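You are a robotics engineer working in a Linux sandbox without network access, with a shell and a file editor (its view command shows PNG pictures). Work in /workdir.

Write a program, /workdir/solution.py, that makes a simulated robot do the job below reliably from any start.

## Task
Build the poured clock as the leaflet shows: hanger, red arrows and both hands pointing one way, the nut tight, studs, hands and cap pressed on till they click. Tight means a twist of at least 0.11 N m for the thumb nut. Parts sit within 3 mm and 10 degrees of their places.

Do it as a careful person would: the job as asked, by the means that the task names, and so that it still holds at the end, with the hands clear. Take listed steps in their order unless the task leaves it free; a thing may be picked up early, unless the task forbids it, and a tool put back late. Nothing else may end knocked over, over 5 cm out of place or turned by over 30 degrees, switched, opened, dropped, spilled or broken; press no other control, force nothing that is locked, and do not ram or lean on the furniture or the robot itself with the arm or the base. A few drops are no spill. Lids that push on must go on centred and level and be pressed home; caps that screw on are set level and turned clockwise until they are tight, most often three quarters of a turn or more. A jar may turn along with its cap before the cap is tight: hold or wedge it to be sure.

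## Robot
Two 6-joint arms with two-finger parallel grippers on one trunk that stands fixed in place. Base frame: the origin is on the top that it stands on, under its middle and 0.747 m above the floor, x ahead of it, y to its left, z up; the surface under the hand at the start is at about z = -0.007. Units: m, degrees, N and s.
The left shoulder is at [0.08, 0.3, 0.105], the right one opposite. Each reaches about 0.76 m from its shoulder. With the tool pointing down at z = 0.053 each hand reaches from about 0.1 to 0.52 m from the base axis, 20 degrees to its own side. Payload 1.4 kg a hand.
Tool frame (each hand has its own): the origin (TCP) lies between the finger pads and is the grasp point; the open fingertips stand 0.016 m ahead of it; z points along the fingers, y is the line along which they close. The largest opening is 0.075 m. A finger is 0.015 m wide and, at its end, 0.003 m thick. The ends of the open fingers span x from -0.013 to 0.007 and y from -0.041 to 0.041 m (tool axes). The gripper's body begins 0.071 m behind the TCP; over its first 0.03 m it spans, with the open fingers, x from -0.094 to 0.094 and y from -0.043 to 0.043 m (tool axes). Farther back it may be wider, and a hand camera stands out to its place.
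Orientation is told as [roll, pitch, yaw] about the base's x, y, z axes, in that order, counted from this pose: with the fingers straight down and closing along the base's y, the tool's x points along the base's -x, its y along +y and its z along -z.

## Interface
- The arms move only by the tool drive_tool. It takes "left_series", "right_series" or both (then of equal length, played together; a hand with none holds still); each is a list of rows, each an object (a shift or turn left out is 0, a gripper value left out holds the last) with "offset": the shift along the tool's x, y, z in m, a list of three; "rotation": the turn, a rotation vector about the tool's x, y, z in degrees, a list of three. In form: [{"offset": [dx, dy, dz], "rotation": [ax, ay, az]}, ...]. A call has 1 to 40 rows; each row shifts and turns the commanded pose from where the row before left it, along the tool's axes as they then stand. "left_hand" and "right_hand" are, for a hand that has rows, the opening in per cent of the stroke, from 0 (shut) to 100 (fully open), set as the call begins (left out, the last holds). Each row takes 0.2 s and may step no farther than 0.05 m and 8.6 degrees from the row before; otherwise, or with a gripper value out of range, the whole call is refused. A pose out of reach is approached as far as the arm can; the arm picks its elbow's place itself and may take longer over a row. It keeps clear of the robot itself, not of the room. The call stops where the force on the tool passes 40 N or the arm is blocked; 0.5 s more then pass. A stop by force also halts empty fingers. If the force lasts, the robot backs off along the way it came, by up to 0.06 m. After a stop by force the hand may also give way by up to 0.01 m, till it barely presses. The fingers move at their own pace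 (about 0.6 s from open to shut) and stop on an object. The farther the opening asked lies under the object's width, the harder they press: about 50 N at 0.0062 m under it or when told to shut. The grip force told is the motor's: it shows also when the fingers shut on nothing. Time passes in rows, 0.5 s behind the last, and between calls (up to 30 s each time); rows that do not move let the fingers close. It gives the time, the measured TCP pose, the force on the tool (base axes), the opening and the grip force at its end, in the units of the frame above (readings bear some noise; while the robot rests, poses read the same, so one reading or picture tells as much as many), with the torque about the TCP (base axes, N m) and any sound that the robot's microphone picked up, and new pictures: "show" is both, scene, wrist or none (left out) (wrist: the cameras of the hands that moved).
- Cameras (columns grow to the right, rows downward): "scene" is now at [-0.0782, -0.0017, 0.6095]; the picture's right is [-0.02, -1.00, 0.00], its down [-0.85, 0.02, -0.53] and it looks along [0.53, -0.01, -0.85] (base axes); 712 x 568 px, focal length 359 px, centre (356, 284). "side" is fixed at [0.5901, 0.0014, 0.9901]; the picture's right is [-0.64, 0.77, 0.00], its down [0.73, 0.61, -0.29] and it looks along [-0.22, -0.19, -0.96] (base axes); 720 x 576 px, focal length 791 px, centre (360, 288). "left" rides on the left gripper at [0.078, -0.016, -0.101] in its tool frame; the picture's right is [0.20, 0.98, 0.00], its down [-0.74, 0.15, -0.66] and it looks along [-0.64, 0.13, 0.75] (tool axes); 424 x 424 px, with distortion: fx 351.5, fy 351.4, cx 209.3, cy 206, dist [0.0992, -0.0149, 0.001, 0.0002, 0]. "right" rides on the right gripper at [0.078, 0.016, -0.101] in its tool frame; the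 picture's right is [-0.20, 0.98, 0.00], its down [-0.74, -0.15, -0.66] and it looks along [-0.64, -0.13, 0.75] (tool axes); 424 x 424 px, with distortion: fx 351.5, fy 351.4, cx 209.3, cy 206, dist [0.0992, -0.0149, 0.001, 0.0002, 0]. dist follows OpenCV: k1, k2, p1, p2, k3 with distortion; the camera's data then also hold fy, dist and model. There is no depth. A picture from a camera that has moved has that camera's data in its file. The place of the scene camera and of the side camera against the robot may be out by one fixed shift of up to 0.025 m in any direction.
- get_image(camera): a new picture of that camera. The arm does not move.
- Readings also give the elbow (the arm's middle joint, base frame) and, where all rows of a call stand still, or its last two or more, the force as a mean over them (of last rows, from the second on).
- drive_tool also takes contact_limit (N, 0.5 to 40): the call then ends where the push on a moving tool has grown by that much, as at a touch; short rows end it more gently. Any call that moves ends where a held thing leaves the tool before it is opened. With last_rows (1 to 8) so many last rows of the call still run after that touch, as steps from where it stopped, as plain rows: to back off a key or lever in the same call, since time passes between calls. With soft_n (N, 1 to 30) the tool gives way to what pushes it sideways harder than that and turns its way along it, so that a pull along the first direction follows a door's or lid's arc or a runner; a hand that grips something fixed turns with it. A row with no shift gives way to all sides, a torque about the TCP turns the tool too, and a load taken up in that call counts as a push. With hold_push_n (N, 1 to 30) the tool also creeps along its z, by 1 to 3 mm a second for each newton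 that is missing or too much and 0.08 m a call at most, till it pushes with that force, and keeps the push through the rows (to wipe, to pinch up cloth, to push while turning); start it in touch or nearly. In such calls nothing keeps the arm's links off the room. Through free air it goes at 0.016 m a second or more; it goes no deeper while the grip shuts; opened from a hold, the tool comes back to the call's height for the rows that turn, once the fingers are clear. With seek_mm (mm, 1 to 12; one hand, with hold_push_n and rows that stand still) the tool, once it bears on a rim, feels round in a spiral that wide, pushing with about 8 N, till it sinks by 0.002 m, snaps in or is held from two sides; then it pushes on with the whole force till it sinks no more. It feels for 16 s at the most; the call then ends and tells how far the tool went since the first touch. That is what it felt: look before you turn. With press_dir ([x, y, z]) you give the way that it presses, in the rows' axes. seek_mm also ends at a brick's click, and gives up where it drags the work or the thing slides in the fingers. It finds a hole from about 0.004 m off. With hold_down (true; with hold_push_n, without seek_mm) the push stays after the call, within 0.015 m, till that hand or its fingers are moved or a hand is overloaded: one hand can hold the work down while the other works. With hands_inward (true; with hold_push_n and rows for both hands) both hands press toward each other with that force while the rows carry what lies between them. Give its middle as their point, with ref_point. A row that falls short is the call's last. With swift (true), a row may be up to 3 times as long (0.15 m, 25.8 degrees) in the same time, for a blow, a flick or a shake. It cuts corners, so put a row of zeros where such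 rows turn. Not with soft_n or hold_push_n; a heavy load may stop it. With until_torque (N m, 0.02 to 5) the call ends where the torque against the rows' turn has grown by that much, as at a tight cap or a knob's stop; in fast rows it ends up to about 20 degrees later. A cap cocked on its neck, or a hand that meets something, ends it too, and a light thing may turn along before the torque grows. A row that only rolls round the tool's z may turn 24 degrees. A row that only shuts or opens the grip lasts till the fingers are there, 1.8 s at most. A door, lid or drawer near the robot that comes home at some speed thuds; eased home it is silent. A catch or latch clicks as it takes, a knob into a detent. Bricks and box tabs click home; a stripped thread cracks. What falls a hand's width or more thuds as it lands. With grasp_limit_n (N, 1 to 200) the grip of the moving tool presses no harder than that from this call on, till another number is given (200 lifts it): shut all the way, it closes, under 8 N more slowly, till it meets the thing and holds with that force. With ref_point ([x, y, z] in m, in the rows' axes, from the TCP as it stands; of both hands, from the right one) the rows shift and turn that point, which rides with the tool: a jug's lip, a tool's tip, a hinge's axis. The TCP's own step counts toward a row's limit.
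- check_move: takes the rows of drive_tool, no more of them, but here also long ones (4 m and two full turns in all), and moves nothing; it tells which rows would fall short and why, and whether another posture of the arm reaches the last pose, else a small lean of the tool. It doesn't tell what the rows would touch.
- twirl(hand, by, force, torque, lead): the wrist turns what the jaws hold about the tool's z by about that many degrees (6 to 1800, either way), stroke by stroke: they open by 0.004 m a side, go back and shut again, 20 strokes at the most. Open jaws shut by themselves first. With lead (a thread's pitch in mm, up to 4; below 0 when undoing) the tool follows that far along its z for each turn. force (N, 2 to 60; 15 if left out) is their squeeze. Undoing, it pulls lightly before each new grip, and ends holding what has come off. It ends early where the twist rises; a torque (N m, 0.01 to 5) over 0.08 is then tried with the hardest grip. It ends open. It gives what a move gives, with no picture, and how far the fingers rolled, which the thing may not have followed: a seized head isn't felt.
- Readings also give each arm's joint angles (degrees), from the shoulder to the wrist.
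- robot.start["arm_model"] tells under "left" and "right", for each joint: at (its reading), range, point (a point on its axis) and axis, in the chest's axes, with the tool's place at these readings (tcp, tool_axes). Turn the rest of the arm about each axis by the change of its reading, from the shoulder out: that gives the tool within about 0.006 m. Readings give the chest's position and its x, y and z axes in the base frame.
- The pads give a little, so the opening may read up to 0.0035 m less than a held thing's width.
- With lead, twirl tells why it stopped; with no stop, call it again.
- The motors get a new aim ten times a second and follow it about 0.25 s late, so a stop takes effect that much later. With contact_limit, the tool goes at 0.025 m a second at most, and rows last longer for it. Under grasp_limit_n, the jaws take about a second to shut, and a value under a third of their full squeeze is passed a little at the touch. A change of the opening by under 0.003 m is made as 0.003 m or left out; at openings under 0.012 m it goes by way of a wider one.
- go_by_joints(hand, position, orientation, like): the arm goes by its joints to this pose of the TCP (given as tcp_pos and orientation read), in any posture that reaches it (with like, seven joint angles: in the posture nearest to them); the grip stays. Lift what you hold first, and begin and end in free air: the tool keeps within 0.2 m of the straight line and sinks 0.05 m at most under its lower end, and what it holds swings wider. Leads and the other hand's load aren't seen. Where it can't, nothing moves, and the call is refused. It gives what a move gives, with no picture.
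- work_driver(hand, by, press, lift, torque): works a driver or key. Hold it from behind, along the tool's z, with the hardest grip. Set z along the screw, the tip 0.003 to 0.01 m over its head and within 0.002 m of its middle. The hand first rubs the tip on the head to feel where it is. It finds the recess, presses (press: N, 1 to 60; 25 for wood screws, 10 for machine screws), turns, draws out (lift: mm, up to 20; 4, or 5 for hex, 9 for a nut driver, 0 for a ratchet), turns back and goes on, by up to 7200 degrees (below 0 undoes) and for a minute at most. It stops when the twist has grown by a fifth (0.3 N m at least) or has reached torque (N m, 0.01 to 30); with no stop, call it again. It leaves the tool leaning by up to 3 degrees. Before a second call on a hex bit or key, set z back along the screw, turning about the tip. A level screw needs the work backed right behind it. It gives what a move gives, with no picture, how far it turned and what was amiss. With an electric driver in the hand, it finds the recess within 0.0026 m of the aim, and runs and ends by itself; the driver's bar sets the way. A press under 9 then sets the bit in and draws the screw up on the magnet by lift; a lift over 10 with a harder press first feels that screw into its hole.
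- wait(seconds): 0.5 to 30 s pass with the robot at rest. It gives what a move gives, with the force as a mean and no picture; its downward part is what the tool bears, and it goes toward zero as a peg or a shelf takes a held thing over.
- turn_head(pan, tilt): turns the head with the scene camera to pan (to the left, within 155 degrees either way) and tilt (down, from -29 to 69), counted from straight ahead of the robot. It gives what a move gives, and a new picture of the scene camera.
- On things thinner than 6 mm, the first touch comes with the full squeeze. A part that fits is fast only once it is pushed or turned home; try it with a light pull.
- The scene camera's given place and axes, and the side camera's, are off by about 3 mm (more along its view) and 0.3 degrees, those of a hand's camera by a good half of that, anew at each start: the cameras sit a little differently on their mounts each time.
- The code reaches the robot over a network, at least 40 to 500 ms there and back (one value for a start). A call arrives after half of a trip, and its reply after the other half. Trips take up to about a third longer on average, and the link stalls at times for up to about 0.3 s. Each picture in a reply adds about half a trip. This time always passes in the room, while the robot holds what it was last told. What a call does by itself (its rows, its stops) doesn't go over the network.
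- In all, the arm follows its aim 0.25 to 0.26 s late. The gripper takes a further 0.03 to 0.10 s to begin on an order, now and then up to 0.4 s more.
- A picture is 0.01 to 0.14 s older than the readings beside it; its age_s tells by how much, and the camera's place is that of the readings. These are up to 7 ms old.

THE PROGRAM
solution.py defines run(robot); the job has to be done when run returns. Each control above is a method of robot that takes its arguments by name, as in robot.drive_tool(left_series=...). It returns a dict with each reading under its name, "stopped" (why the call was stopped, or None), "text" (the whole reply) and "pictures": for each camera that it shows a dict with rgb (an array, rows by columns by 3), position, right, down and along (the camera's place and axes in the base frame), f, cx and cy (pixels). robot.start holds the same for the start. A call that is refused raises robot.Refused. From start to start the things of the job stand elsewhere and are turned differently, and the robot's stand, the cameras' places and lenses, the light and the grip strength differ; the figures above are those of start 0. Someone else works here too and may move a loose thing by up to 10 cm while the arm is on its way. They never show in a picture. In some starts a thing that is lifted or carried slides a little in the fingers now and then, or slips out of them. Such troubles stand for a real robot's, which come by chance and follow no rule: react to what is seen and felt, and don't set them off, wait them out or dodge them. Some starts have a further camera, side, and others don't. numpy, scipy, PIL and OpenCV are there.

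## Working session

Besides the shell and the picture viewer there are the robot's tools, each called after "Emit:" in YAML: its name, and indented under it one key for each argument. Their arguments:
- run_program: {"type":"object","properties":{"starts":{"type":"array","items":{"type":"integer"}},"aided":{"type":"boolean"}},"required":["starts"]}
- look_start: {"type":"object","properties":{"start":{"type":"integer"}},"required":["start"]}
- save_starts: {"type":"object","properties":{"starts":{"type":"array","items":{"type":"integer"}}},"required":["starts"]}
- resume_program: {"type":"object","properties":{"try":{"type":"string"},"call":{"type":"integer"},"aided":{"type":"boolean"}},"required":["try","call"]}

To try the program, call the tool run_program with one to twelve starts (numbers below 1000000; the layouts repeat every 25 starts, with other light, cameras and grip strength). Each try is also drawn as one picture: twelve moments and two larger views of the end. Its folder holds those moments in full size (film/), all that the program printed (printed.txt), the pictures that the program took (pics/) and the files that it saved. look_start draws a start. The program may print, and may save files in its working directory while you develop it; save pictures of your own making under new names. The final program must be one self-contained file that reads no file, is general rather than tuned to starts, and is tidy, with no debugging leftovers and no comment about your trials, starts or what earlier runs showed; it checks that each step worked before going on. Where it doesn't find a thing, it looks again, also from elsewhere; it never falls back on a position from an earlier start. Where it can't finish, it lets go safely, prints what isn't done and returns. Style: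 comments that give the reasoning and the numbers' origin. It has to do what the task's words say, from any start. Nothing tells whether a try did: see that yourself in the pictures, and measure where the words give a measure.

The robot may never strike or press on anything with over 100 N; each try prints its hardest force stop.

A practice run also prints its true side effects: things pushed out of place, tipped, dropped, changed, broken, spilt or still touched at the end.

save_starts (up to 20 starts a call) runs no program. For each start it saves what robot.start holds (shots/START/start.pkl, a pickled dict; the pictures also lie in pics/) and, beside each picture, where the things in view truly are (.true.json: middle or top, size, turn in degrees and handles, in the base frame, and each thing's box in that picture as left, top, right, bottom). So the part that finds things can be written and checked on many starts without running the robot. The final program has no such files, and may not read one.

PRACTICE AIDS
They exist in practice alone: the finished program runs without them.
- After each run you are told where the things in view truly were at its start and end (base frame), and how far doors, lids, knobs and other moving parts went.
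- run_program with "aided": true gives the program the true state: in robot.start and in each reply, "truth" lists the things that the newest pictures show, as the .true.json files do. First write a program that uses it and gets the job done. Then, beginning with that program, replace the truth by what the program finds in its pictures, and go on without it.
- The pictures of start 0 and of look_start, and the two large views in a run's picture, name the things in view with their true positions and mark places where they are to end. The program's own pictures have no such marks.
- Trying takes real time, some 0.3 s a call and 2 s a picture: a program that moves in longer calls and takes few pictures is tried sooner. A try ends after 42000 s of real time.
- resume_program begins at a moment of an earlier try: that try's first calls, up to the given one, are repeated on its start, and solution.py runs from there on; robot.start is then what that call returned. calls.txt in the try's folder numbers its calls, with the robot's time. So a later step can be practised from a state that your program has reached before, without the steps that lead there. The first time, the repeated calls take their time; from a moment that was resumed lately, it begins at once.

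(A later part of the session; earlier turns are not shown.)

```bash
cd /workdir/src; cat g_motion.py e_arm.py
```

```text
# ------------------------------------------------------------------ moving about

BLOCKED = 100                           # the crowding of a pose that touches something
# The leaflet is seen only from afar, and the shaft could slip between the arm's test points.
EXTRA_ROOM = {"leaflet": 6, "movement": (0, 8, 8)}


class Relief:
    """Height maps of the obstacles, grown by three margins: the least for the fingers, the
    least for the rest of the arm, and a comfortable one."""

    MARGINS = (1.2, 6, 16)
    ORIGIN, CELL, SIZE = np.array([-350, -950]), 2.0, np.array([700, 950])

    def __init__(self, floor):
        self.heights = np.stack([np.full(self.SIZE, floor + margin, np.float32)
                                 for margin in (0.2, 4, 12)])

    def add(self, shape, pose, extra=0.0):
        for planes, corners in shape.solids:
            cells = (apply(pose, corners)[:, :2] - self.ORIGIN) / self.CELL
            planes = np.float32(planes @ inv(pose))
            slope = np.where(abs(planes[:, 2]) < 1e-5, 1e-5, planes[:, 2])
            for heights, margin in zip(self.heights, np.add(self.MARGINS, extra)):
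                pad = margin / self.CELL + 2
                low = np.clip(cells.min(0) - pad, 0, self.SIZE).astype(int)
                high = np.clip(cells.max(0) + pad, 0, self.SIZE).astype(int)
                xs, ys = (np.float32(np.arange(low[k], high[k]) * self.CELL + self.ORIGIN[k])
                          for k in (X, Y))
                level = (float(margin) - planes[:, 3] - xs[:, None, None] * planes[:, 0]
                         - ys[:, None] * planes[:, 1]) / slope
                top, bottom = level[..., slope > 0].min(2), level[..., slope < 0].max(2)
                window = heights[low[0]:high[0], low[1]:high[1]]
                np.maximum(window, top, out=window, where=top > bottom)

    def height(self, points, margin):
        cells = np.clip(np.nan_to_num(points[..., :2] - self.ORIGIN) / self.CELL + 0.5,
                        0, self.SIZE - 1).astype(int)
        return self.heights[margin, cells[..., 0], cells[..., 1]]

    def touches(self, points, margin):
        return (points[..., 2] < self.height(points, margin)).any(-1)

    def crowding(self, arm, tools, opening, load=None):
        """For tool poses: 0 with room to spare, under 8 with little, or BLOCKED."""
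        base = arm.base
        joints = joints_for(arm.side, inv(base) @ tools)
        fingers = finger_points(opening)
        fingers = apply(tools, fingers if load is None else np.r_[fingers, load])
        body = apply(tools, body_points(arm.side, opening))
        rest = np.concatenate([body, apply(base, arm_points(arm.side, joints))], -2)
        # The robot may refuse to fold its gripper nearer than 62 mm to its upper arm's axis.
        near = apply(inv(base @ link_poses(arm.side, np.nan_to_num(joints))[1]),
                     np.concatenate([body, fingers[..., ::12, :]], -2))
        near[..., Z] -= np.clip(near[..., Z], 0, 264)
        near = norm(near, axis=-1).min(-1)
        folded = (near < 62) | (joints[..., 2] + joints[..., 3] > 208 * DEG)
        return np.where(self.touches(fingers, 0) | self.touches(rest, 1) | (near < 42), BLOCKED,
                        self.touches(fingers, 1) + 0.4 * self.touches(fingers, 2)
                        + self.touches(rest, 2) + 5 * folded)


def leaning(yaw, lean):
    """Tool axes with the fingers leaning from straight down toward the direction yaw. With a
    lean above 0 the camera is on the low side."""
    return turn(Z, yaw) @ turn(Y, -np.asarray(lean)) @ DOWN


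def raised(pose, height):
    return shift(z=height) @ pose


class Mover(World):
    """Brings the arms from place to place without touching anything."""

    def __init__(self, robot):
        super().__init__(robot)
        self.walls = Relief(-np.inf)
        self.last = None                # the newest picture of a hand camera

    def robot_shape(self, resting=None):
        """The head's pole, both arms' feet and their plates, and an arm resting over its foot."""
        parts = [(circle(96, corners=12), 60), (box(-110, 30, -30, 30), 700)]
        for arm in self.arms:
            y = arm.axis[Y]
            parts += [(box(20, 100, y - 110, y + 110), 20), (circle(96, *arm.axis, 12), 140)]
            if arm is resting:
                parts += [(circle(120, 45, y, 8), 700), (circle(136, *arm.axis, 16), 200)]
        shape = Shape(99)
        for outline, top in parts:
            shape.solid(np.r_[at_height(outline, -20), at_height(outline, top)])
        return shape

    def relief(self, arm=None, without=()):
        relief = Relief(self.table.pose[2, 3])
        for thing, pose in self.placed().items():
            if thing not in without and thing.rests_on(self.table):
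                relief.add(thing.shape, pose, EXTRA_ROOM.get(thing.name, 0))
        if arm:
            relief.add(self.robot_shape(self.arms[arm.side > 0]), np.eye(4))
            np.maximum(relief.heights, self.walls.heights, out=relief.heights)
        return relief

    def note_top(self, pictures):
        """Outlines the green top. It stands in a corner, with walls behind the leaflet and to
        its right."""
        points = [apply(thing.pose, thing.shape.corners) for thing in self.placed()]
        for picture in pictures:
            green = cv2.morphologyEx(np.uint8(picture.layers[0][..., TABLE] > 0.6) & picture.clear,
                                     cv2.MORPH_OPEN, np.ones((7, 7)))
            _, labels, stats, _ = cv2.connectedComponentsWithStats(green)
            green = (green > 0) & (stats[labels, cv2.CC_STAT_AREA] > 1500)
            points.append(picture.on_level(np.argwhere(green)[::3, ::-1], self.table.pose[2, 3]))
        points = np.concatenate(points)[:, :2]
        self.sides = sides = ConvexHull(points[norm(points, axis=1) < 1500]).equations
        xs, ys = (np.arange(Relief.SIZE[k]) * Relief.CELL + Relief.ORIGIN[k] for k in (X, Y))
        leaflet = self.kit["leaflet"]
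        corner = leaflet.pose[:2, :2].sum(1) if leaflet.parent else np.array([1, -0.5])
        room = np.full(Relief.SIZE, np.inf)
        for nx, ny, offset in sides[sides[:, :2] @ corner > -0.5]:
            room = np.minimum(room, -nx * xs[:, None] - ny * ys - offset)
        room[(abs(xs[:, None] - 110) < 220) & (abs(abs(ys) - ARM_Y) < 70)] = 99    # the parked arms
        self.walls.heights = np.float32([np.where(room < margin, 2000, -np.inf)
                                         for margin in (12, 15, 35)])

    def route(self, arm, goal, opening):
        """Joint postures to the goal by a low arch that has room, and whether that is clear."""
        relief, load, offers = self.relief(arm), arm.load, []
        for arch, wrist in itertools.product((0, 0.12, 0.25, 0.45, 0.7, 1), (0, 1)):
            share = arch * np.array([0, 1, 1, wrist, wrist, 0])
            knots = [arm.aim, *(end + share * (PARKED - end) for end in (arm.aim, goal)), goal]
            way = np.concatenate([np.linspace(a, b, 80) for a, b in zip(knots, knots[1:])])
            tools = arm.tool_at(way)
            # Rows may be 50 mm and 8.6 degrees long; count the way in a little less than that.
            swing = Rotation.from_matrix(np.swapaxes(tools[:-1, :3, :3], 1, 2) @ tools[1:, :3, :3])
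            steps = norm(np.diff(tools[:, :3, 3], axis=0), axis=1)
            rows = np.r_[0, np.cumsum(np.maximum(steps / 36, swing.magnitude() / (7 * DEG)) + 1e-9)]
            crowding = relief.crowding(arm, tools[1::2], opening, load) @ np.diff(rows)[::2]
            offers.append((crowding, way, rows))
        offers.sort(key=lambda offer: offer[0] + 0.025 * offer[2][-1])

        def is_clear(offer):
            crowding, way, rows = offer
            samples = np.searchsorted(rows, np.linspace(min(0.5, rows[-1]), rows[-1], 30))
            return crowding < 1.2 * BLOCKED and arm.allows(way[samples])

        crowding, way, rows = (clear := next(filter(is_clear, offers), None)) or offers[0]
        log(f"  route crowding {crowding:.1f} rows {rows[-1]:.1f}") if crowding > 0.3 else 0  #dev
        steps = np.linspace(0, rows[-1], int(rows[-1]) + 2)[1:]
        return np.transpose([np.interp(steps, rows, angles) for angles in way.T]), bool(clear)

    @staticmethod
    def is_parked(arm):
        return abs(arm.aim - PARKED).max() < 2 * DEG

    def park(self, arm):
        if not self.is_parked(arm):
            arm.drive(self.route(arm, PARKED, arm.opening)[0])

    def make_way_for(self, arm):
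        """Only one arm is out over the table at a time."""
        self.park(self.arms[arm.side > 0])

    def travel(self, arm, tool, opening=None):
        self.make_way_for(arm)
        goal = arm.joints_at(tool)
        if joint_room(goal) < -DEG:
            raise Trouble(f"a pose is out of the {arm.name} arm's reach")
        for _ in range(2):
            way, clear = self.route(arm, goal, opening or arm.opening)
            if clear:
                arm.trim = np.zeros(6)
                arm.drive([*way, goal, goal], opening)
                return arm.resync()
            self.park(arm)
        raise NoWay(f"there is no clear way for the {arm.name} arm")

    def look(self, arm):
        self.last = self.picture(arm)
        return self.observe(self.last)

    def viewpoint(self, arm, point, distance, slant, roll, across):
        """Cost and pose of the tool that shows the point above the gap between the fingers,
        seen at about that slant from straight above, with the wrist rolled about so far, and
        with the line of sight square to the direction across."""
        sight = (arm.camera.local @ [0, -0.25 * distance, 0.97 * distance, 1])[:3]
        yaws, leans = grid(np.arange(0, 360, 10), np.arange(-25, 56, 8)).T * DEG
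        # At the end of its reach, the hand looks down steeply only when it is rolled over.
        tools = leaning(yaws, leans) @ turn(Z, np.c_[[0, -112, 112]] * DEG)
        tools = shift(*point) @ tools.reshape(-1, 4, 4) @ shift(*-sight)
        joints = arm.joints_at(tools)
        fine = joint_room(joints) > 4 * DEG
        if not fine.any():
            return np.inf, None
        tools, joints = tools[fine], joints[fine]
        # The arm may not be calibrated yet, so it must also be clear 20 mm lower down.
        relief = self.relief(arm)
        crowding = relief.crowding(arm, raised(tools, -20), STROKE, arm.load)
        sights = ((tools @ arm.camera.local)[:, :3, 3] - point) / distance
        if distance < 260:
            # A small thing should be seen down to its foot. From under 170 mm the fingers allow
            # only flat views; if those are barred, one from farther off is better.
            rays = point + sights[:, None] * np.c_[12:120:3] - [0, 0, 6]
            barred = (rays[..., Z] < relief.height(rays, 0)).any(1)
            crowding += barred * (BLOCKED if distance < 170 else 5)
        cost = (np.where(crowding >= BLOCKED, np.inf, 0.3 * crowding) + 0.5 * abs(joints[:, 4])
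                + 2 * abs(np.arccos(sights[:, Z].clip(-1, 1)) - slant * DEG)
                + 0.5 * abs(joints[:, 5] - roll * DEG) + 6 * (sights @ across) ** 2
                + np.interp(joints[:, 2] / DEG, (22, 32), (0.5, 0))
                + np.interp(joint_room(joints) / DEG, (4, 9), (0.5, 0)))
        return cost.min(), tools[cost.argmin()]

    def view(self, point, distance, slant=35, roll=0.0, arms=None, across=(0, 0, 0)):
        """Looks at a point with the hand camera that gets there best. Gives what it saw."""
        self.last = None
        for farther in (0, 30, 70, 150, 260) if distance < 350 else (0, -50, -100, -160):
            offers = [(*self.viewpoint(arm, point, distance + farther, slant, roll, across), arm)
                      for arm in arms or self.arms]
            # An arm that is out already is sooner there; one that holds a part sees less.
            cost, tool, arm = min(offers, key=lambda offer: offer[0] + 2 * bool(offer[2].held)
                                  + 0.4 * self.is_parked(offer[2]))
            if cost < np.inf:
                with contextlib.suppress(NoWay):
                    self.travel(arm, tool, None if arm.held else STROKE)
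                    return self.look(arm)
        return set()
# ------------------------------------------------------------------ one arm

# Rough mass (kg) and centre of links 2 to 6, for the torque of their weight.
MASSES = [(1.4, (0, 0, 132)), (1.0, (-30, 0, 122)), (0.45, (-40, 0, 37)), (0.4, (0, 0, 0)),
          (0.7, (5, 0, 75))]
# Under that torque a joint droops by its backlash, which a small torque (N m) takes up, and by
# some give per N m. These were fitted to the hand cameras' pictures of things that stand still.
BACKLASH, TAKE_UP = 0.2 * DEG, np.repeat([0.5, 0.15], 3)
GIVE = DEG * np.repeat([0.045, 0.2], 3)
# How far else a joint may be from its reading: a fixed offset, a share of its droop, two terms
# that vary with its angle, and play, which is new after each move.
JOINT_DOUBT = np.array([DEG * np.repeat([0.8, 2.7], 3), [0.25] * 6, *[[0.2 * DEG] * 6] * 2])
PLAY = DEG * np.array([0.16, 0.08, 0.1, 0.16, 0.15, 0.15])
FOOT_TILT = twist(DEG * np.array([0, 0, 0, 0.12, -0.95, 0]))    # from the same fit, for both arms
# Friction leaves each joint this far short of its command, so commands lead by as much. The
# lead builds up over the joint's first travel. Both were measured with small steps.
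FRICTION = DEG * np.array([0.18, 0.28, 0.27, 0.20, 0.15, 0.20])
FRICTION_TRAVEL = DEG * np.array([0.17, 0.05, 0.05, 0.07, 0.05, 0.07])
STIFFNESS = 1000 * np.array([80, 80, 80, 10, 10, 10])   # N mm a radian, from pressing on a top
DIAL_WEIGHT = 0.8                       # N, from the arm's sag; the other parts hardly count
ROW_GRAIN = doubt(0.1, 0.1, 0.01, 0.01)     # finer parts of a row get lost on the way
MOST_TRIM = doubt(7, 7, 2, 2)           # more than friction explains; it would press with 4 N
PARKED = DEG * np.array([0, -26, 72, 78, 0, 0])     # high over its own foot, out of the head's view
# Sections of a finger: z, far x, inner and outer y from its pad. The near x is always 7.
FINGER = np.array([[14.5, -4, 0, 3], [-13, -28, 0.8, 7.5], [-45, -58, 3, 21], [-72, -84, 8, 27]])


def finger_hulls(opening, margin=0):
    return np.array([[(x, side * (opening / 2 + y), z) for z, far, inner, outer in FINGER
                      for x in (far - margin, 7 + margin) for y in (inner - margin, outer + margin)]
                     for side in (-1, 1)])


def finger_points(opening):
    points = []
    for z in (14.5, 10, 5, -1, -8, -16, -25, -35, -45):
        far, inner, outer = (np.interp(-z, -FINGER[:, 0], FINGER[:, k]) for k in (1, 2, 3))
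        ys = np.outer([-1, 1], opening / 2 + np.array([inner, outer])).ravel()
        points.append(at_height(grid(np.linspace(far, 7, 3 if z > 0 else 5), ys), z))
    return np.concatenate(points)


def body_points(side, opening):
    """The gripper behind its fingers: racks that slide out with them, motor and camera."""
    rack, half = opening / 2 + 25, max(43, opening / 2 + 28)
    motor = np.concatenate([at_height(circle(62, -44, 0, 8), z) for z in (-115, -142, -169, -195)])
    return np.r_[at_height(grid(np.linspace(-72, 7, 5), (-rack, rack)), -60),
                 at_height(grid(np.linspace(-93, 6, 6), np.linspace(-half, half, 5)), -71),
                 at_height(grid([-94], np.linspace(-half, half, 5)), -50),
                 at_height(grid((-93, -44, 6), (-half, half)), -88),
                 motor,
                 np.concatenate([at_height(circle(width, 80, -16 * side, 10), z)
                                 for width, z in ((28, -88), (38, -100), (34, -122))]),
                 at_height(grid((10, 30, 50), (-10, 10)), -95)]


def arm_points(side, joints):
    """Points round the wrist's motors, the forearm and the elbow, in base axes."""
    links = link_poses(side, joints)
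    wrist = np.array([*itertools.product((-105, -35), (-40, 40), (-35, 40, 105)),
                      *itertools.product([40], (-39, -13, 13, 39), range(-35, 106, 28))])
    forearm = np.array([*itertools.product((-85, -30), (-30, 30), (-10, 70, 150, 220)),
                        *itertools.product((-30, 30), (-36, 36), (-30, 30))])
    return np.concatenate([apply(links[3], wrist), apply(links[2], forearm)], -2)


class Arm:
    """Drives one arm by true poses, and is the frame of its tool."""

    def __init__(self, robot, belief, name):
        self.robot, self.belief, self.name = robot, belief, name
        self.side = side = 1 if name == "left" else -1
        self.axis = np.array([LINKS[0][0][X], side * ARM_Y])
        self.terms = belief.add(JOINT_DOUBT.ravel()).reshape(JOINT_DOUBT.shape)
        belief.mean[self.terms[1]] = 1
        self.play = belief.add(PLAY)
        self.foot = Frame(belief, None, shift(*self.axis) @ FOOT_TILT, doubt(3, 2, 0.18))
        mount = shift(78, -16 * side, -101)
        mount[:3, :3] = Rotation.from_matrix(np.transpose([
            [0.203 * side, 0.979, 0], [-0.739, 0.153 * side, -0.656],
            [-0.6426, 0.133 * side, 0.7545]])).as_matrix()
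        self.camera = Frame(belief, self, mount @ shift(z=-1.1), doubt(1, 2.1, 0.16, 0.16))
        self.held, self.clicked = None, False
        self.by_corners = False         # the held knob was lying, so only the very tips reach it
        self.joints = np.zeros(6)
        self.read(robot.start)
        self.restart()

    def restart(self):
        """After a stop, or a call that steers itself, the robot's command is where the arm is."""
        self.command, self.aim = self.reading, self.joints
        self.slack = self.trim = np.zeros(6)

    def resync(self):
        """In free air the arm is within a few millimetres of the robot's command, which the
        one kept here is eased toward. After a stop under load it may be far out."""
        error = untwist(inv(link_poses(self.side, self.aim)[6]) @ self.reading)
        self.command = self.command @ twist(error * (0.2 if (abs(error) < MOST_TRIM).all() else 1))

    def read(self, reply):
        self.reading = shift(*np.multiply(reply[self.name + "_tcp_pos"], 1000))
        self.reading[:3, :3] = Rotation.from_euler(
            "xyz", reply[self.name + "_orientation"], degrees=True).as_matrix() @ DOWN[:3, :3]
        self.opening = 1000 * reply[self.name + "_opening"]
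        self.clicked |= any(word in str(reply.get("heard")) for word in ("snap", "click"))
        self.leant = any(self.name in key and "leant" in key for key in reply)
        joints = joints_for(self.side, self.reading)
        kept = np.exp(-abs(joints - self.joints) / (0.6 * DEG) - 0.05)
        stretched = np.interp(joints[2] / DEG, (22, 32), (3, 1))    # the model is poorer there
        self.belief.fade(self.play, kept, stretched * PLAY * np.sqrt(1 - kept ** 2))
        self.joints, self.pattern, self.known = joints, self.patterns(joints), {}

    def patterns(self, joints):
        """What the terms of JOINT_DOUBT are multiplied by in a posture."""
        links = link_poses(self.side, joints)
        torque, mass, moment = np.zeros(joints.shape), 0, 0
        for k in range(5, 0, -1):
            mass += MASSES[k - 1][0]
            moment = moment + MASSES[k - 1][0] * (links[k] @ [*MASSES[k - 1][1], 1])[..., :3]
            lever = (moment - mass * links[k][..., :3, 3]) / 1000
            axis = links[k][..., :3, LINKS[k][1]]
            torque[..., k] = (np.cross(lever, [0, 0, -9.81]) * axis).sum(-1)
        swing = joints - DEG * np.array([0, 20, 90, 60, 0, 0])      # from a usual posture
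        droop = BACKLASH * np.tanh(torque / TAKE_UP) + GIVE * torque
        return np.stack([np.ones(joints.shape), droop, np.sin(swing), 1 - np.cos(swing)], -2)

    @property
    def true_joints(self):
        mean = self.belief.mean
        return self.joints + (self.pattern * mean[self.terms]).sum(0) + mean[self.play]

    @property
    def base(self):
        """Carries the model of the arm to where its foot truly stands."""
        return self.foot.pose @ shift(*-self.axis)

    def state(self):
        mean, joints = self.belief.mean, self.true_joints
        key = len(mean), *joints, *mean[self.foot.index]
            links = self.base @ link_poses(self.side, joints)
            axes = np.array([link[:3, axis] for link, (_, axis) in zip(links, LINKS)])
            screws = np.c_[np.cross(links[:6, :3, 3], axes), axes].T
            slopes = self.foot.state()[1]
            slopes[:, self.terms] = screws[:, None] * self.pattern
            slopes[:, self.play] = screws
            self.known = {key: (links[6], slopes)}
        return tuple(part.copy() for part in self.known[key])

    @property
    def pose(self):
        return self.state()[0]

    @property
    def shape(self):
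        left, right = finger_hulls(self.opening, 0.4)
        return Shape(99).solid(left).solid(right)

    @property
    def load(self):
        """The corners of the held part in tool axes."""
        return apply(self.held.within(self), self.held.shape.corners) if self.held else None

    def joints_at(self, tool):
        """The joint readings at which the tool truly has this pose."""
        true = joints = joints_for(self.side, inv(self.base) @ tool)
        for _ in range(2):
            joints = true - (self.patterns(joints) * self.belief.mean[self.terms]).sum(-2)
        return joints

    def within_reach(self, tools):
        """Poses that lie just beyond the stretched arm are leant about the fingertips, by
        2.5 degrees at most, so that the wrist comes nearer to the shoulder."""
        for _ in range(5):
            beyond = np.isnan(self.joints_at(tools)).any(1, keepdims=True)
            axes = np.cross(-TCP, (inv(tools) @ [*self.axis, LINKS[0][0][Z], 1])[:, :3])
            axes /= norm(axes, axis=1, keepdims=True)
            leans = np.pad(0.5 * DEG * beyond * axes, [(0, 0), (3, 0)])
            tools = tools @ shift(z=12) @ twist(leans) @ shift(z=-12)
        return tools

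    def tool_at(self, joints):
        joints = joints + (self.patterns(joints) * self.belief.mean[self.terms]).sum(-2)
        return self.base @ link_poses(self.side, joints)[6]

    def lead(self, postures, points, forces):
        """The joints are springs: their aims lead by this much to put out forces (base axes)
        at points of the tool."""
        links = self.base @ link_poses(self.side, postures)
        points = (links[6] @ points[..., None])[:, :3, 0]
        return np.transpose([(np.cross(points - link[:, :3, 3], forces) * link[:, :3, axis]).sum(1)
                             for link, (_, axis) in zip(links, LINKS)]) / STIFFNESS

    def series(self, steps):
        return {self.name + "_series": [{"offset": (step[:3] / 1000).tolist(),
                                         "rotation": (step[3:] / DEG).tolist()} for step in steps]}

    def allows(self, postures):
        """Whether the robot, which keeps clear of itself, lets the arm take these postures."""
        postures = postures[np.isfinite(postures).all(1)]
        tools = link_poses(self.side, postures)[6]
        if (apply(tools, np.array([[0, 0, 0], -TCP]))[..., X] > 260).all():
            return True
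        lead = np.linspace([self.aim, PARKED], [PARKED, postures[0]], 3, False, axis=1)
        tools = [self.command, *link_poses(self.side, lead.reshape(6, 6))[6], *tools]
        steps = [untwist(inv(a) @ b) for a, b in zip(tools, tools[1:])]
        try:
            text = self.robot.check_move(**self.series(steps))["text"]
        except self.robot.Refused:
            return False
        short = re.search(r"short: rows? [\d, to]*?(\d+) \(", text)
        log("   check", text[:90]) if "every" not in text else 0  #dev
        return not short or int(short[1]) <= 6

    def can_reach(self, tool):
        joints = self.joints_at(tool)
        return joint_room(joints) > DEG and self.allows(joints[None])

    def drive(self, postures, opening=None, skips=2, **options):
        """Moves through the joint readings, one to a row. The robot's command carries over
        from call to call, so it is kept here too."""
        if not np.isfinite(postures).all():
            raise Trouble(f"a pose is out of the {self.name} arm's reach")
        if opening is not None:
            options[self.name + "_hand"] = float(np.clip(100 * opening / STROKE, 0, 100))
        tools = link_poses(self.side, np.array([self.aim, *postures]))[6]
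        postures = np.concatenate([
            np.linspace(start, end, 1 + len(between(*ends, 42, 7.8 * DEG)))[1:]
            for start, end, *ends in zip([self.aim, *postures], postures, tools, tools[1:])])
        aims, commands, steps = [self.aim, *np.clip(postures[:40], *RANGES)], [self.command], []
        weight = DIAL_WEIGHT if self.held and self.held.name == "dial" else 0
        leads = self.lead(postures[:40], np.array([0, 0, 68, 1]), [0, 0, weight])
        for last, aim, lead in zip(aims, aims[1:], leads):
            self.slack = np.clip(self.slack + (aim - last) / FRICTION_TRAVEL, -1, 1)
            command = link_poses(self.side, np.clip(aim + lead + FRICTION * self.slack, *RANGES))[6]
            step = untwist(inv(commands[-1]) @ command)
            # A row that would be too long is cut; the next one catches up.
            step /= max(1, norm(step[:3]) / 49, norm(step[3:]) / (8.5 * DEG))
            steps.append(ROW_GRAIN * np.round(step / ROW_GRAIN))
            commands.append(commands[-1] @ twist(steps[-1]))
        try:
            reply = self.robot.drive_tool(**self.series(steps), **options)
        except self.robot.Refused as refusal:
            raise Trouble(f"the robot refused a move: {refusal}") from refusal
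        self.aim, self.command, count = aims[-1], commands[-1], len(steps)
        self.read(reply)
        log_move(self, count, options, reply)  #dev
        reach = " ".join(str(reply[key]) for key in reply if "out of reach" in key)
        short = re.search(r"row (\d+): ([^;]*); short by ([\d.]+) m and ([\d.]+) deg", reach)
        if reply["stopped"] or reach and not short:
            self.restart()
            raise Stopped(f"the {self.name} arm stopped: {reply['stopped'] or reach}")
        if short:
            # The call ended part way through that row. A degree counts like 4 mm.
            count, step = int(short[1]), steps[int(short[1]) - 1]
            missing = min(1, (1000 * float(short[3]) + 4 * float(short[4]))
                          / (norm(step[:3]) + 4 * norm(step[3:]) / DEG + 1e-9))
            self.aim = aims[count] + missing * (aims[count - 1] - aims[count])
            self.command = commands[count - 1] @ twist((1 - missing) * step)
            if abs(self.aim - postures[-1]).max() < 2.5 * DEG:
                return
            if not skips or count == len(postures):
                raise Stopped(f"the {self.name} arm fell short: {short[2]}")
        if count < len(postures):
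            self.drive(postures[count:], None, skips - bool(short), **options)

    def follow(self, poses, free=True, **options):
        """Moves through true poses. If the tool is free, what it is off its aim is partly sag
        and partly chance, and most of it is trimmed away; else it is a push, and is not."""
        if free:
            error = untwist(inv(self.pose) @ self.tool_at(self.aim))
            self.trim = np.clip(0.7 * self.trim + 0.3 * error, -MOST_TRIM, MOST_TRIM)
        tools = self.within_reach(np.array([*poses, poses[-1]]) @ twist(self.trim))
        self.drive(self.joints_at(tools), **options)

    def push(self, point, forces, turns=(0, 0, 0), start=None):
        """Pushes with these forces, one to a row, at a point that touches something, while the
        tool turns about it by these rotation vectors (all in base axes)."""
        turns = twist(np.pad(np.broadcast_to(turns, np.shape(forces)), [(0, 0), (3, 0)]))
        tool = self.tool_at(self.joints if start is None else start)
        tools = self.within_reach(shift(*point) @ turns @ shift(*-point) @ tool)
        postures = joints_for(self.side, inv(self.base) @ tools)
        self.drive(self.joints_at(tools) + self.lead(postures, inv(tools) @ [*point, 1], forces))

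    def move(self, goal, step=12.0, **options):
        self.follow(between(self.pose, goal, step), **options)

    def set_opening(self, opening, **options):
        self.slack = np.zeros(6)        # else the hand would creep on meanwhile
        self.drive([self.aim] * 3, opening, **options)


def between(start, end, step=20.0, turn_step=7 * DEG):
    """Poses along the straight way from one pose to another, without the first."""
    way = end[:3, 3] - start[:3, 3]
    swing = untwist(inv(start) @ end) * [0, 0, 0, 1, 1, 1]
    count = int(np.ceil(max(norm(way) / step, norm(swing) / turn_step, 1e-9)))
    return np.array([shift(*way * k / count) @ start @ twist(swing * k / count)
                     for k in range(1, count + 1)])
```

```bash
cd /workdir/runs/102_start194; grep -B28 -A14 TROUBLE log.txt | cut -c1-220 | head -90; cat printed.txt
```

```text
  c482 l 5r at [274.1  83.7  49.4] lag [ 13.9   1.2 -31. ] F [-6.  1. 19.] op 10.7   
  c483 l 5r at [273.4  83.7  48.3] lag [ 12.6   3.4 -38.3] F [-5.  1. 22.] op 10.7   {'heard': 'snap'}
   press 25 True 28
  c484 l 8r at [271.9  82.5  50.2] lag [ 0.6 -1.   0.8] F [ 0.  0. -1.] op 10.7   
  c485 l 3r at [272.2  82.5  50. ] lag [ 0.8  0.8 -1.5] F [ 0. -0.  0.] op 24.7 {'left_hand': 33.333333333333336}  
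  c486 l 7r at [271.7  83.4  86.7] lag [ 0.3 -1.8  3.1] F [-0. -1. -0.] op 24.7   
   p165:  dial(296 0.92 0.9 m1.1) hold(135 0.83 0.9 m1.0) boar(57 0.98 0.7 m0.5) stud(41 0.93 0.7 m0.3) hour(39 1.00 0.6 m0.7)
   TRUE stud [271.  86.  34.] z [27. 41.] yaw 130.0 tilt 0 | est [271.4  83.6  34.8] yaw 31.3 tilt 0.1
== put stud call 487 real 1104s cpu 62s
  c489 l 12r at [267.2 296.9 387.9] lag [ 0.2 -0.2  2.7] F [1. 0. 2.] op 24.7   
plan stud right lean 12 way 1 tip 0 cost 0.8 pick 0.4 3 stations
  c491 r 14r at [ 485.2 -231.7   51. ] lag [-2.9 -2.  -5.7] F [-2. -0. -0.] op 31.3 {'right_hand': 41.333333333333336}  
   p166:  stud(40 1.00 0.9 m1.3)
  c493 r 3r at [ 486.7 -234.6   30.3] lag [-5.  -2.1 -5.9] F [ 1. -0.  0.] op 23.3 {'right_hand': 30.666666666666668}  
   p167:  stud(41 1.00 0.9 m1.3) boar(22 1.00 0.7 m0.7)
  c495 r 3r at [ 483.9 -232.9   20. ] lag [-3.4 -3.9 -6.1] F [-3. -0.  0.] op 23.3   
   p168:  stud(42 1.00 1.0 m1.4) minu(31 0.97 0.8 m1.4) boar(29 1.00 0.7 m1.0)
   miss [-0.55 -1.92 -1.84]
  c497 r 2r at [ 484.2 -235.1   19.6] lag [-3.6 -3.4 -5.2] F [-0.  2.  0.] op 23.3   
   p169:  stud(44 0.95 0.9 m1.3) minu(34 0.88 0.8 m0.2) boar(29 1.00 0.7 m0.5)
   miss [-0.92 -1.65 -1.22]
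  c499 r 3r at [ 484.7 -233.9   19.6] lag [-3.3 -3.  -3.1] F [-0.  0.  1.] op 10.5 {'grasp_limit_n': 200, 'right_hand': 0.0}  
  c500 r 5r at [ 485.2 -232.3   42.7] lag [-1.9 -1.7  4.1] F [-0. -0. -1.] op 10.5   
   p170:  stud(32 0.97 0.9 m0.7) boar(16 1.00 0.5 m1.5)
   in hand [-1.63 -0.57 -1.11  0.14  0.5  -0.22]
   TRUE stud [ 480. -232.   24.] z [17. 31.] yaw -128.0 tilt 1 | est [ 483.5 -234.1   24.3] yaw 0.0 tilt 0.3
== held stud call 501 real 1118s cpu 64s
  c502 r 14r at [333.1  20.5 115.6] lag [ -0.    8.3 -38. ] F [-1. -1. -1.] op 0.0  stopped in row 11 (right hand): the held thing left the tool; the commanded pose is now the measured one {'heard': 'thud', 'stopped in r
TROUBLE the right arm stopped: stopped in row 11 (right hand): the held thing left the tool; the commanded pose is now the measured one
== trouble call 502 real 1121s cpu 64s
  c503 r 3r at [332.8  20.6 115.9] lag [ 0.2 -0.1 -0.3] F [0. 0. 0.] op 12.1 {'right_hand': 16.0}  
  c504 r 11r at [332.5  21.  177.3] lag [ 0.8 -0.5 -1.1] F [-2. -1. -2.] op 12.1   
  c505 r 5r at [272.6  25.6 135.7] lag [-0.2 -0.6  0.3] F [1. 2. 0.] op 75.0 {'right_hand': 100.0}  
   p171:  dial(357 0.91 0.9 m0.8) hold(165 0.79 0.9 m2.2) thum(63 0.95 0.8 m0.3) stud!(34 0.41 0.0 m3.1) stud!(28 0.56 0.0 m2.3) stud(30 0.97 0.5 m0.3) move!(21 0.67 0.5 m0.4) puck(19 1.00 0.5 m0.8)
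  c507 r 3r at [272.4  24.4 133.6] lag [-0.1  0.3  2.3] F [1. 1. 1.] op 75.0 {'right_hand': 100.0}  
   p172:  dial(353 0.90 0.9 m0.7) hold(165 0.78 0.8 m1.1) thum(61 1.00 0.9 m0.5) stud(30 1.00 0.6 m0.5) stud!(33 0.39 0.0 m2.2) stud!(32 0.44 0.0 m3.4) move!(19 0.68 0.5 m0.4) puck(17 1.00 0.5 m0.4)
  c509 r 6r at [342.4   4.4  92.6] lag [-1.2  1.5 -1.1] F [ 0. -1. -0.] op 75.0 {'right_hand': 100.0}  
   p173:  dial(272 0.93 0.9 m0.9) hold!(68 0.59 0.6 m0.9) thum(46 0.98 0.9 m0.7) stud(41 1.00 0.2 m0.4) stud!(38 0.71 0.0 m2.1) stud!(27 0.66 0.0 m1.6)
  c511 r 7r at [316.    0.6  87. ] lag [-0.2 -0.8  0.9] F [2. 1. 0.] op 75.0 {'right_hand': 100.0}  
   p174:  dial(297 0.91 0.9 m1.1) hold!(76 0.66 0.3 m1.4) thum(60 0.97 0.5 m0.6) stud!(47 0.43 0.0 m3.2) stud!(41 0.68 0.1 m3.4) stud(42 1.00 0.7 m0.2) move!(35 0.63 0.5 m0.9)
  c514 r 14r at [ 269.5 -305.   389.3] lag [-0.6  0.4  2.9] F [1. 1. 3.] op 75.0   
  c516 l 15r at [338.   37.8  89.8] lag [-1.5 -3.6 -0.5] F [-0. -1.  0.] op 75.0 {'left_hand': 100.0}  
   p175:  dial(109 0.97 0.8 m0.8) thum(93 0.83 0.9 m0.7) boar(82 0.93 0.8 m0.6) move(40 0.85 0.5 m0.3) stud!(37 0.38 0.2 m1.0) stud!(26 0.41 0.3 m1.0) hold!(21 0.81 0.3 m0.5)
--
   p242:  boar(297 0.94 0.9 m0.5) dial(221 0.98 0.9 m0.3) minu(73 0.93 1.0 m0.1) thum(67 0.87 0.9 m0.7) hour(52 1.00 0.6 m0.3) hold(44 0.91 0.8 m0.1) stud(23 1.00 0.8 m0.6)
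  c717 l 7r at [312.1  90.8  92.1] lag [-2.4 -1.  -2.2] F [ 0. -0. -0.] op 75.0 {'left_hand': 100.0}  
   p243:  dial(265 0.97 0.9 m1.1) thum(81 0.86 0.9 m0.8) hold(55 0.91 0.8 m0.7) stud(39 0.79 0.6 m0.2) stud(39 0.77 0.6 m0.2) move(30 0.83 0.5 m0.3)
  c719 l 9r at [352.2 280.3 197.9] lag [-1.8  1.   0.6] F [ 0. -1.  1.] op 75.0 {'left_hand': 100.0}  
   p244: 
  c722 l 14r at [292.4 523.6 222.8] lag [ 1.5 -0.8  2.2] F [-2. -3. -2.] op 75.0 {'left_hand': 100.0}  
   p245: 
  c725 l 10r at [ 80.3 623.  224.2] lag [0.5 0.5 1.1] F [-0. -2. -1.] op 75.0 {'left_hand': 100.0}  
   p246: 
  c728 l 18r at [267.4 295.5 392.1] lag [-0.8  0.4 -1.2] F [0. 1. 2.] op 75.0   
  c730 r 11r at [285.2 -68.3 228.2] lag [-4.9  2.8 -5.6] F [1. 0. 0.] op 75.0 {'right_hand': 100.0}  
   p247:  dial(237 0.87 1.0 m0.8) boar(78 0.96 0.9 m1.0) hold(79 0.72 0.5 m0.2) thum(52 0.96 0.7 m0.2)
  c733 r 9r at [ 271.6 -305.5  391.7] lag [-1.4  1.   2.1] F [ 1. -1.  2.] op 75.0   
  c735 l 13r at [361.  195.7  50.6] lag [-1.2 -2.3 -2.6] F [ 2. -0.  2.] op 75.0 {'left_hand': 100.0}  
   p248:  dial(69 0.96 0.8 m1.2) hold(36 1.00 0.6 m0.5) puck(17 0.94 0.5 m1.8)
  c737 l 12r at [428.6 261.   72.9] lag [-0.7  2.2 -0.5] F [1. 1. 0.] op 75.0 {'left_hand': 100.0}  
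   p249: 
  c739 l 17r at [350.7 201.4  48.9] lag [-2.1  1.6 -3.4] F [-0.  1.  1.] op 75.0 {'left_hand': 100.0}  
   p250:  dial(115 0.87 0.8 m0.9) hold!(61 0.56 0.8 m1.9)
  c741 l 3r at [361.7 189.6  59.2] lag [-1.6 -1.1  0.4] F [-1.  0.  0.] op 75.0 {'left_hand': 100.0}  
   p251:  dial(136 0.89 0.8 m0.8) hold!(65 0.63 0.8 m1.1)
  c743 l 8r at [397.3 102.   92.9] lag [ 0.2  2.3 -1.5] F [-2.  1. -2.] op 75.0 {'left_hand': 100.0}  
   p252:  dial(133 0.96 0.7 m0.6) hold(39 0.87 0.8 m1.1) stud!(39 0.46 0.4 m3.5) stud!(51 0.43 0.7 m3.7) stud!(50 0.26 0.7 m4.2) stud!(50 0.42 0.7 m4.3) stud!(49 0.45 0.2 m3.2) stud!(48 0.42 -0.1 m3.7) stud!(44 0.41 0.3 
  c746 l 12r at [267.7 299.4 388.3] lag [-0.6 -1.9 -0.3] F [ 0. -0. -2.] op 75.0   
  c748 r 25r at [424.7  65.4  56.5] lag [-2.9  0.6 -5. ] F [-1. -1.  0.] op 75.0 {'right_hand': 100.0}  
   p253:  dial(237 0.97 0.9 m0.7) hold(110 0.71 0.2 m0.8) thum(68 0.97 0.7 m0.4) move!(35 0.71 0.5 m0.3) stud(31 0.97 0.4 m0.4)
  c750 r 25r at [ 350.  -279.3  198.3] lag [ 0.4 -1.8  0.2] F [1. 0. 2.] op 75.0 {'right_hand': 100.0}  
   p254:  minu(39 0.95 0.9 m0.3) boar(28 0.93 0.7 m0.4)
TROUBLE the stud is nowhere to be seen
== trouble call 751 real 1457s cpu 105s
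  c752 r 3r at [ 350.1 -279.   198.3] lag [ 0.7 -0.5  0.1] F [ 1. -0.  1.] op 75.0 {'right_hand': 100.0}  
  c753 r 11r at [ 349.8 -278.8  258.7] lag [0.6 0.4 0.4] F [ 1. -1.  1.] op 75.0   
  c754 r 3r at [ 378.1 -276.7  266.4] lag [2.1 0.7 1.1] F [0. 1. 1.] op 75.0   
  c755 r 12r at [271.5  20.9 134.7] lag [ 1.4  4.3 -2.3] F [-1.  0.  1.] op 75.0 {'right_hand': 100.0}  
   p255:  dial(356 0.92 0.9 m0.7) hold(168 0.80 0.8 m1.1) thum(60 0.95 0.9 m0.3) stud(30 0.93 0.6 m0.5) move!(16 0.62 0.5 m0.1)
  c758 r 13r at [ 270.6 -303.1  393.4] lag [-1.6 -1.  -0.8] F [-1.  1. -3.] op 75.0   
  c762 l 12r at [247.1 299.3  62.9] lag [ 1.8 -4.2 -0.8] F [-1. -0.  0.] op 75.0 {'left_hand': 100.0}  
   p256:  puck(106 0.62 1.0 m1.5) puck(103 0.84 1.0 m1.7)*
  c766 l 10r at [267.9 294.8 389.9] lag [-1.3  1.1  1. ] F [1. 2. 2.] op 75.0   
  c768 r 14r at [ 269.9 -139.6   60.7] lag [ 0.3 -3.3 -2.7] F [-0.  1. -0.] op 75.0 {'right_hand': 100.0}  
   p257:  boar(283 0.93 0.8 m0.8) hour(87 0.94 1.0 m0.7) hold(59 0.93 0.8 m1.1) stud(37 0.92 1.0 m0.3) dial(18 1.00 0.5 m0.2)
  c770 r 6r at [ 284.5 -201.6   61.5] lag [-1.4  1.6  1. ] F [-0.  0.  0.] op 75.0 {'right_hand': 100.0}  
   p258:  boar(361 0.98 0.9 m0.8) hour(69 0.97 0.5 m0.4) stud(33 0.94 0.8 m0.5)
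--
   p268:  puck(87 0.68 1.0 m0.9) puck(87 0.69 1.0 m0.9) cap(34 1.00 0.9 m1.4)
  c804 l 11r at [148.4 375.6 111.5] lag [ 0.4  0.  -1. ] F [ 1. -0.  1.] op 75.0 {'left_hand': 100.0}  
the right arm stopped: stopped in row 11 (right hand): the held thing left the tool; the commanded pose is now the measured one
the stud has left the fingers
the stud is nowhere to be seen
the stud is nowhere to be seen
the stud is nowhere to be seen
Stopping: the stud could not be put in its place.
Not done: stud, stud, stud, hour hand, minute hand, cap
```

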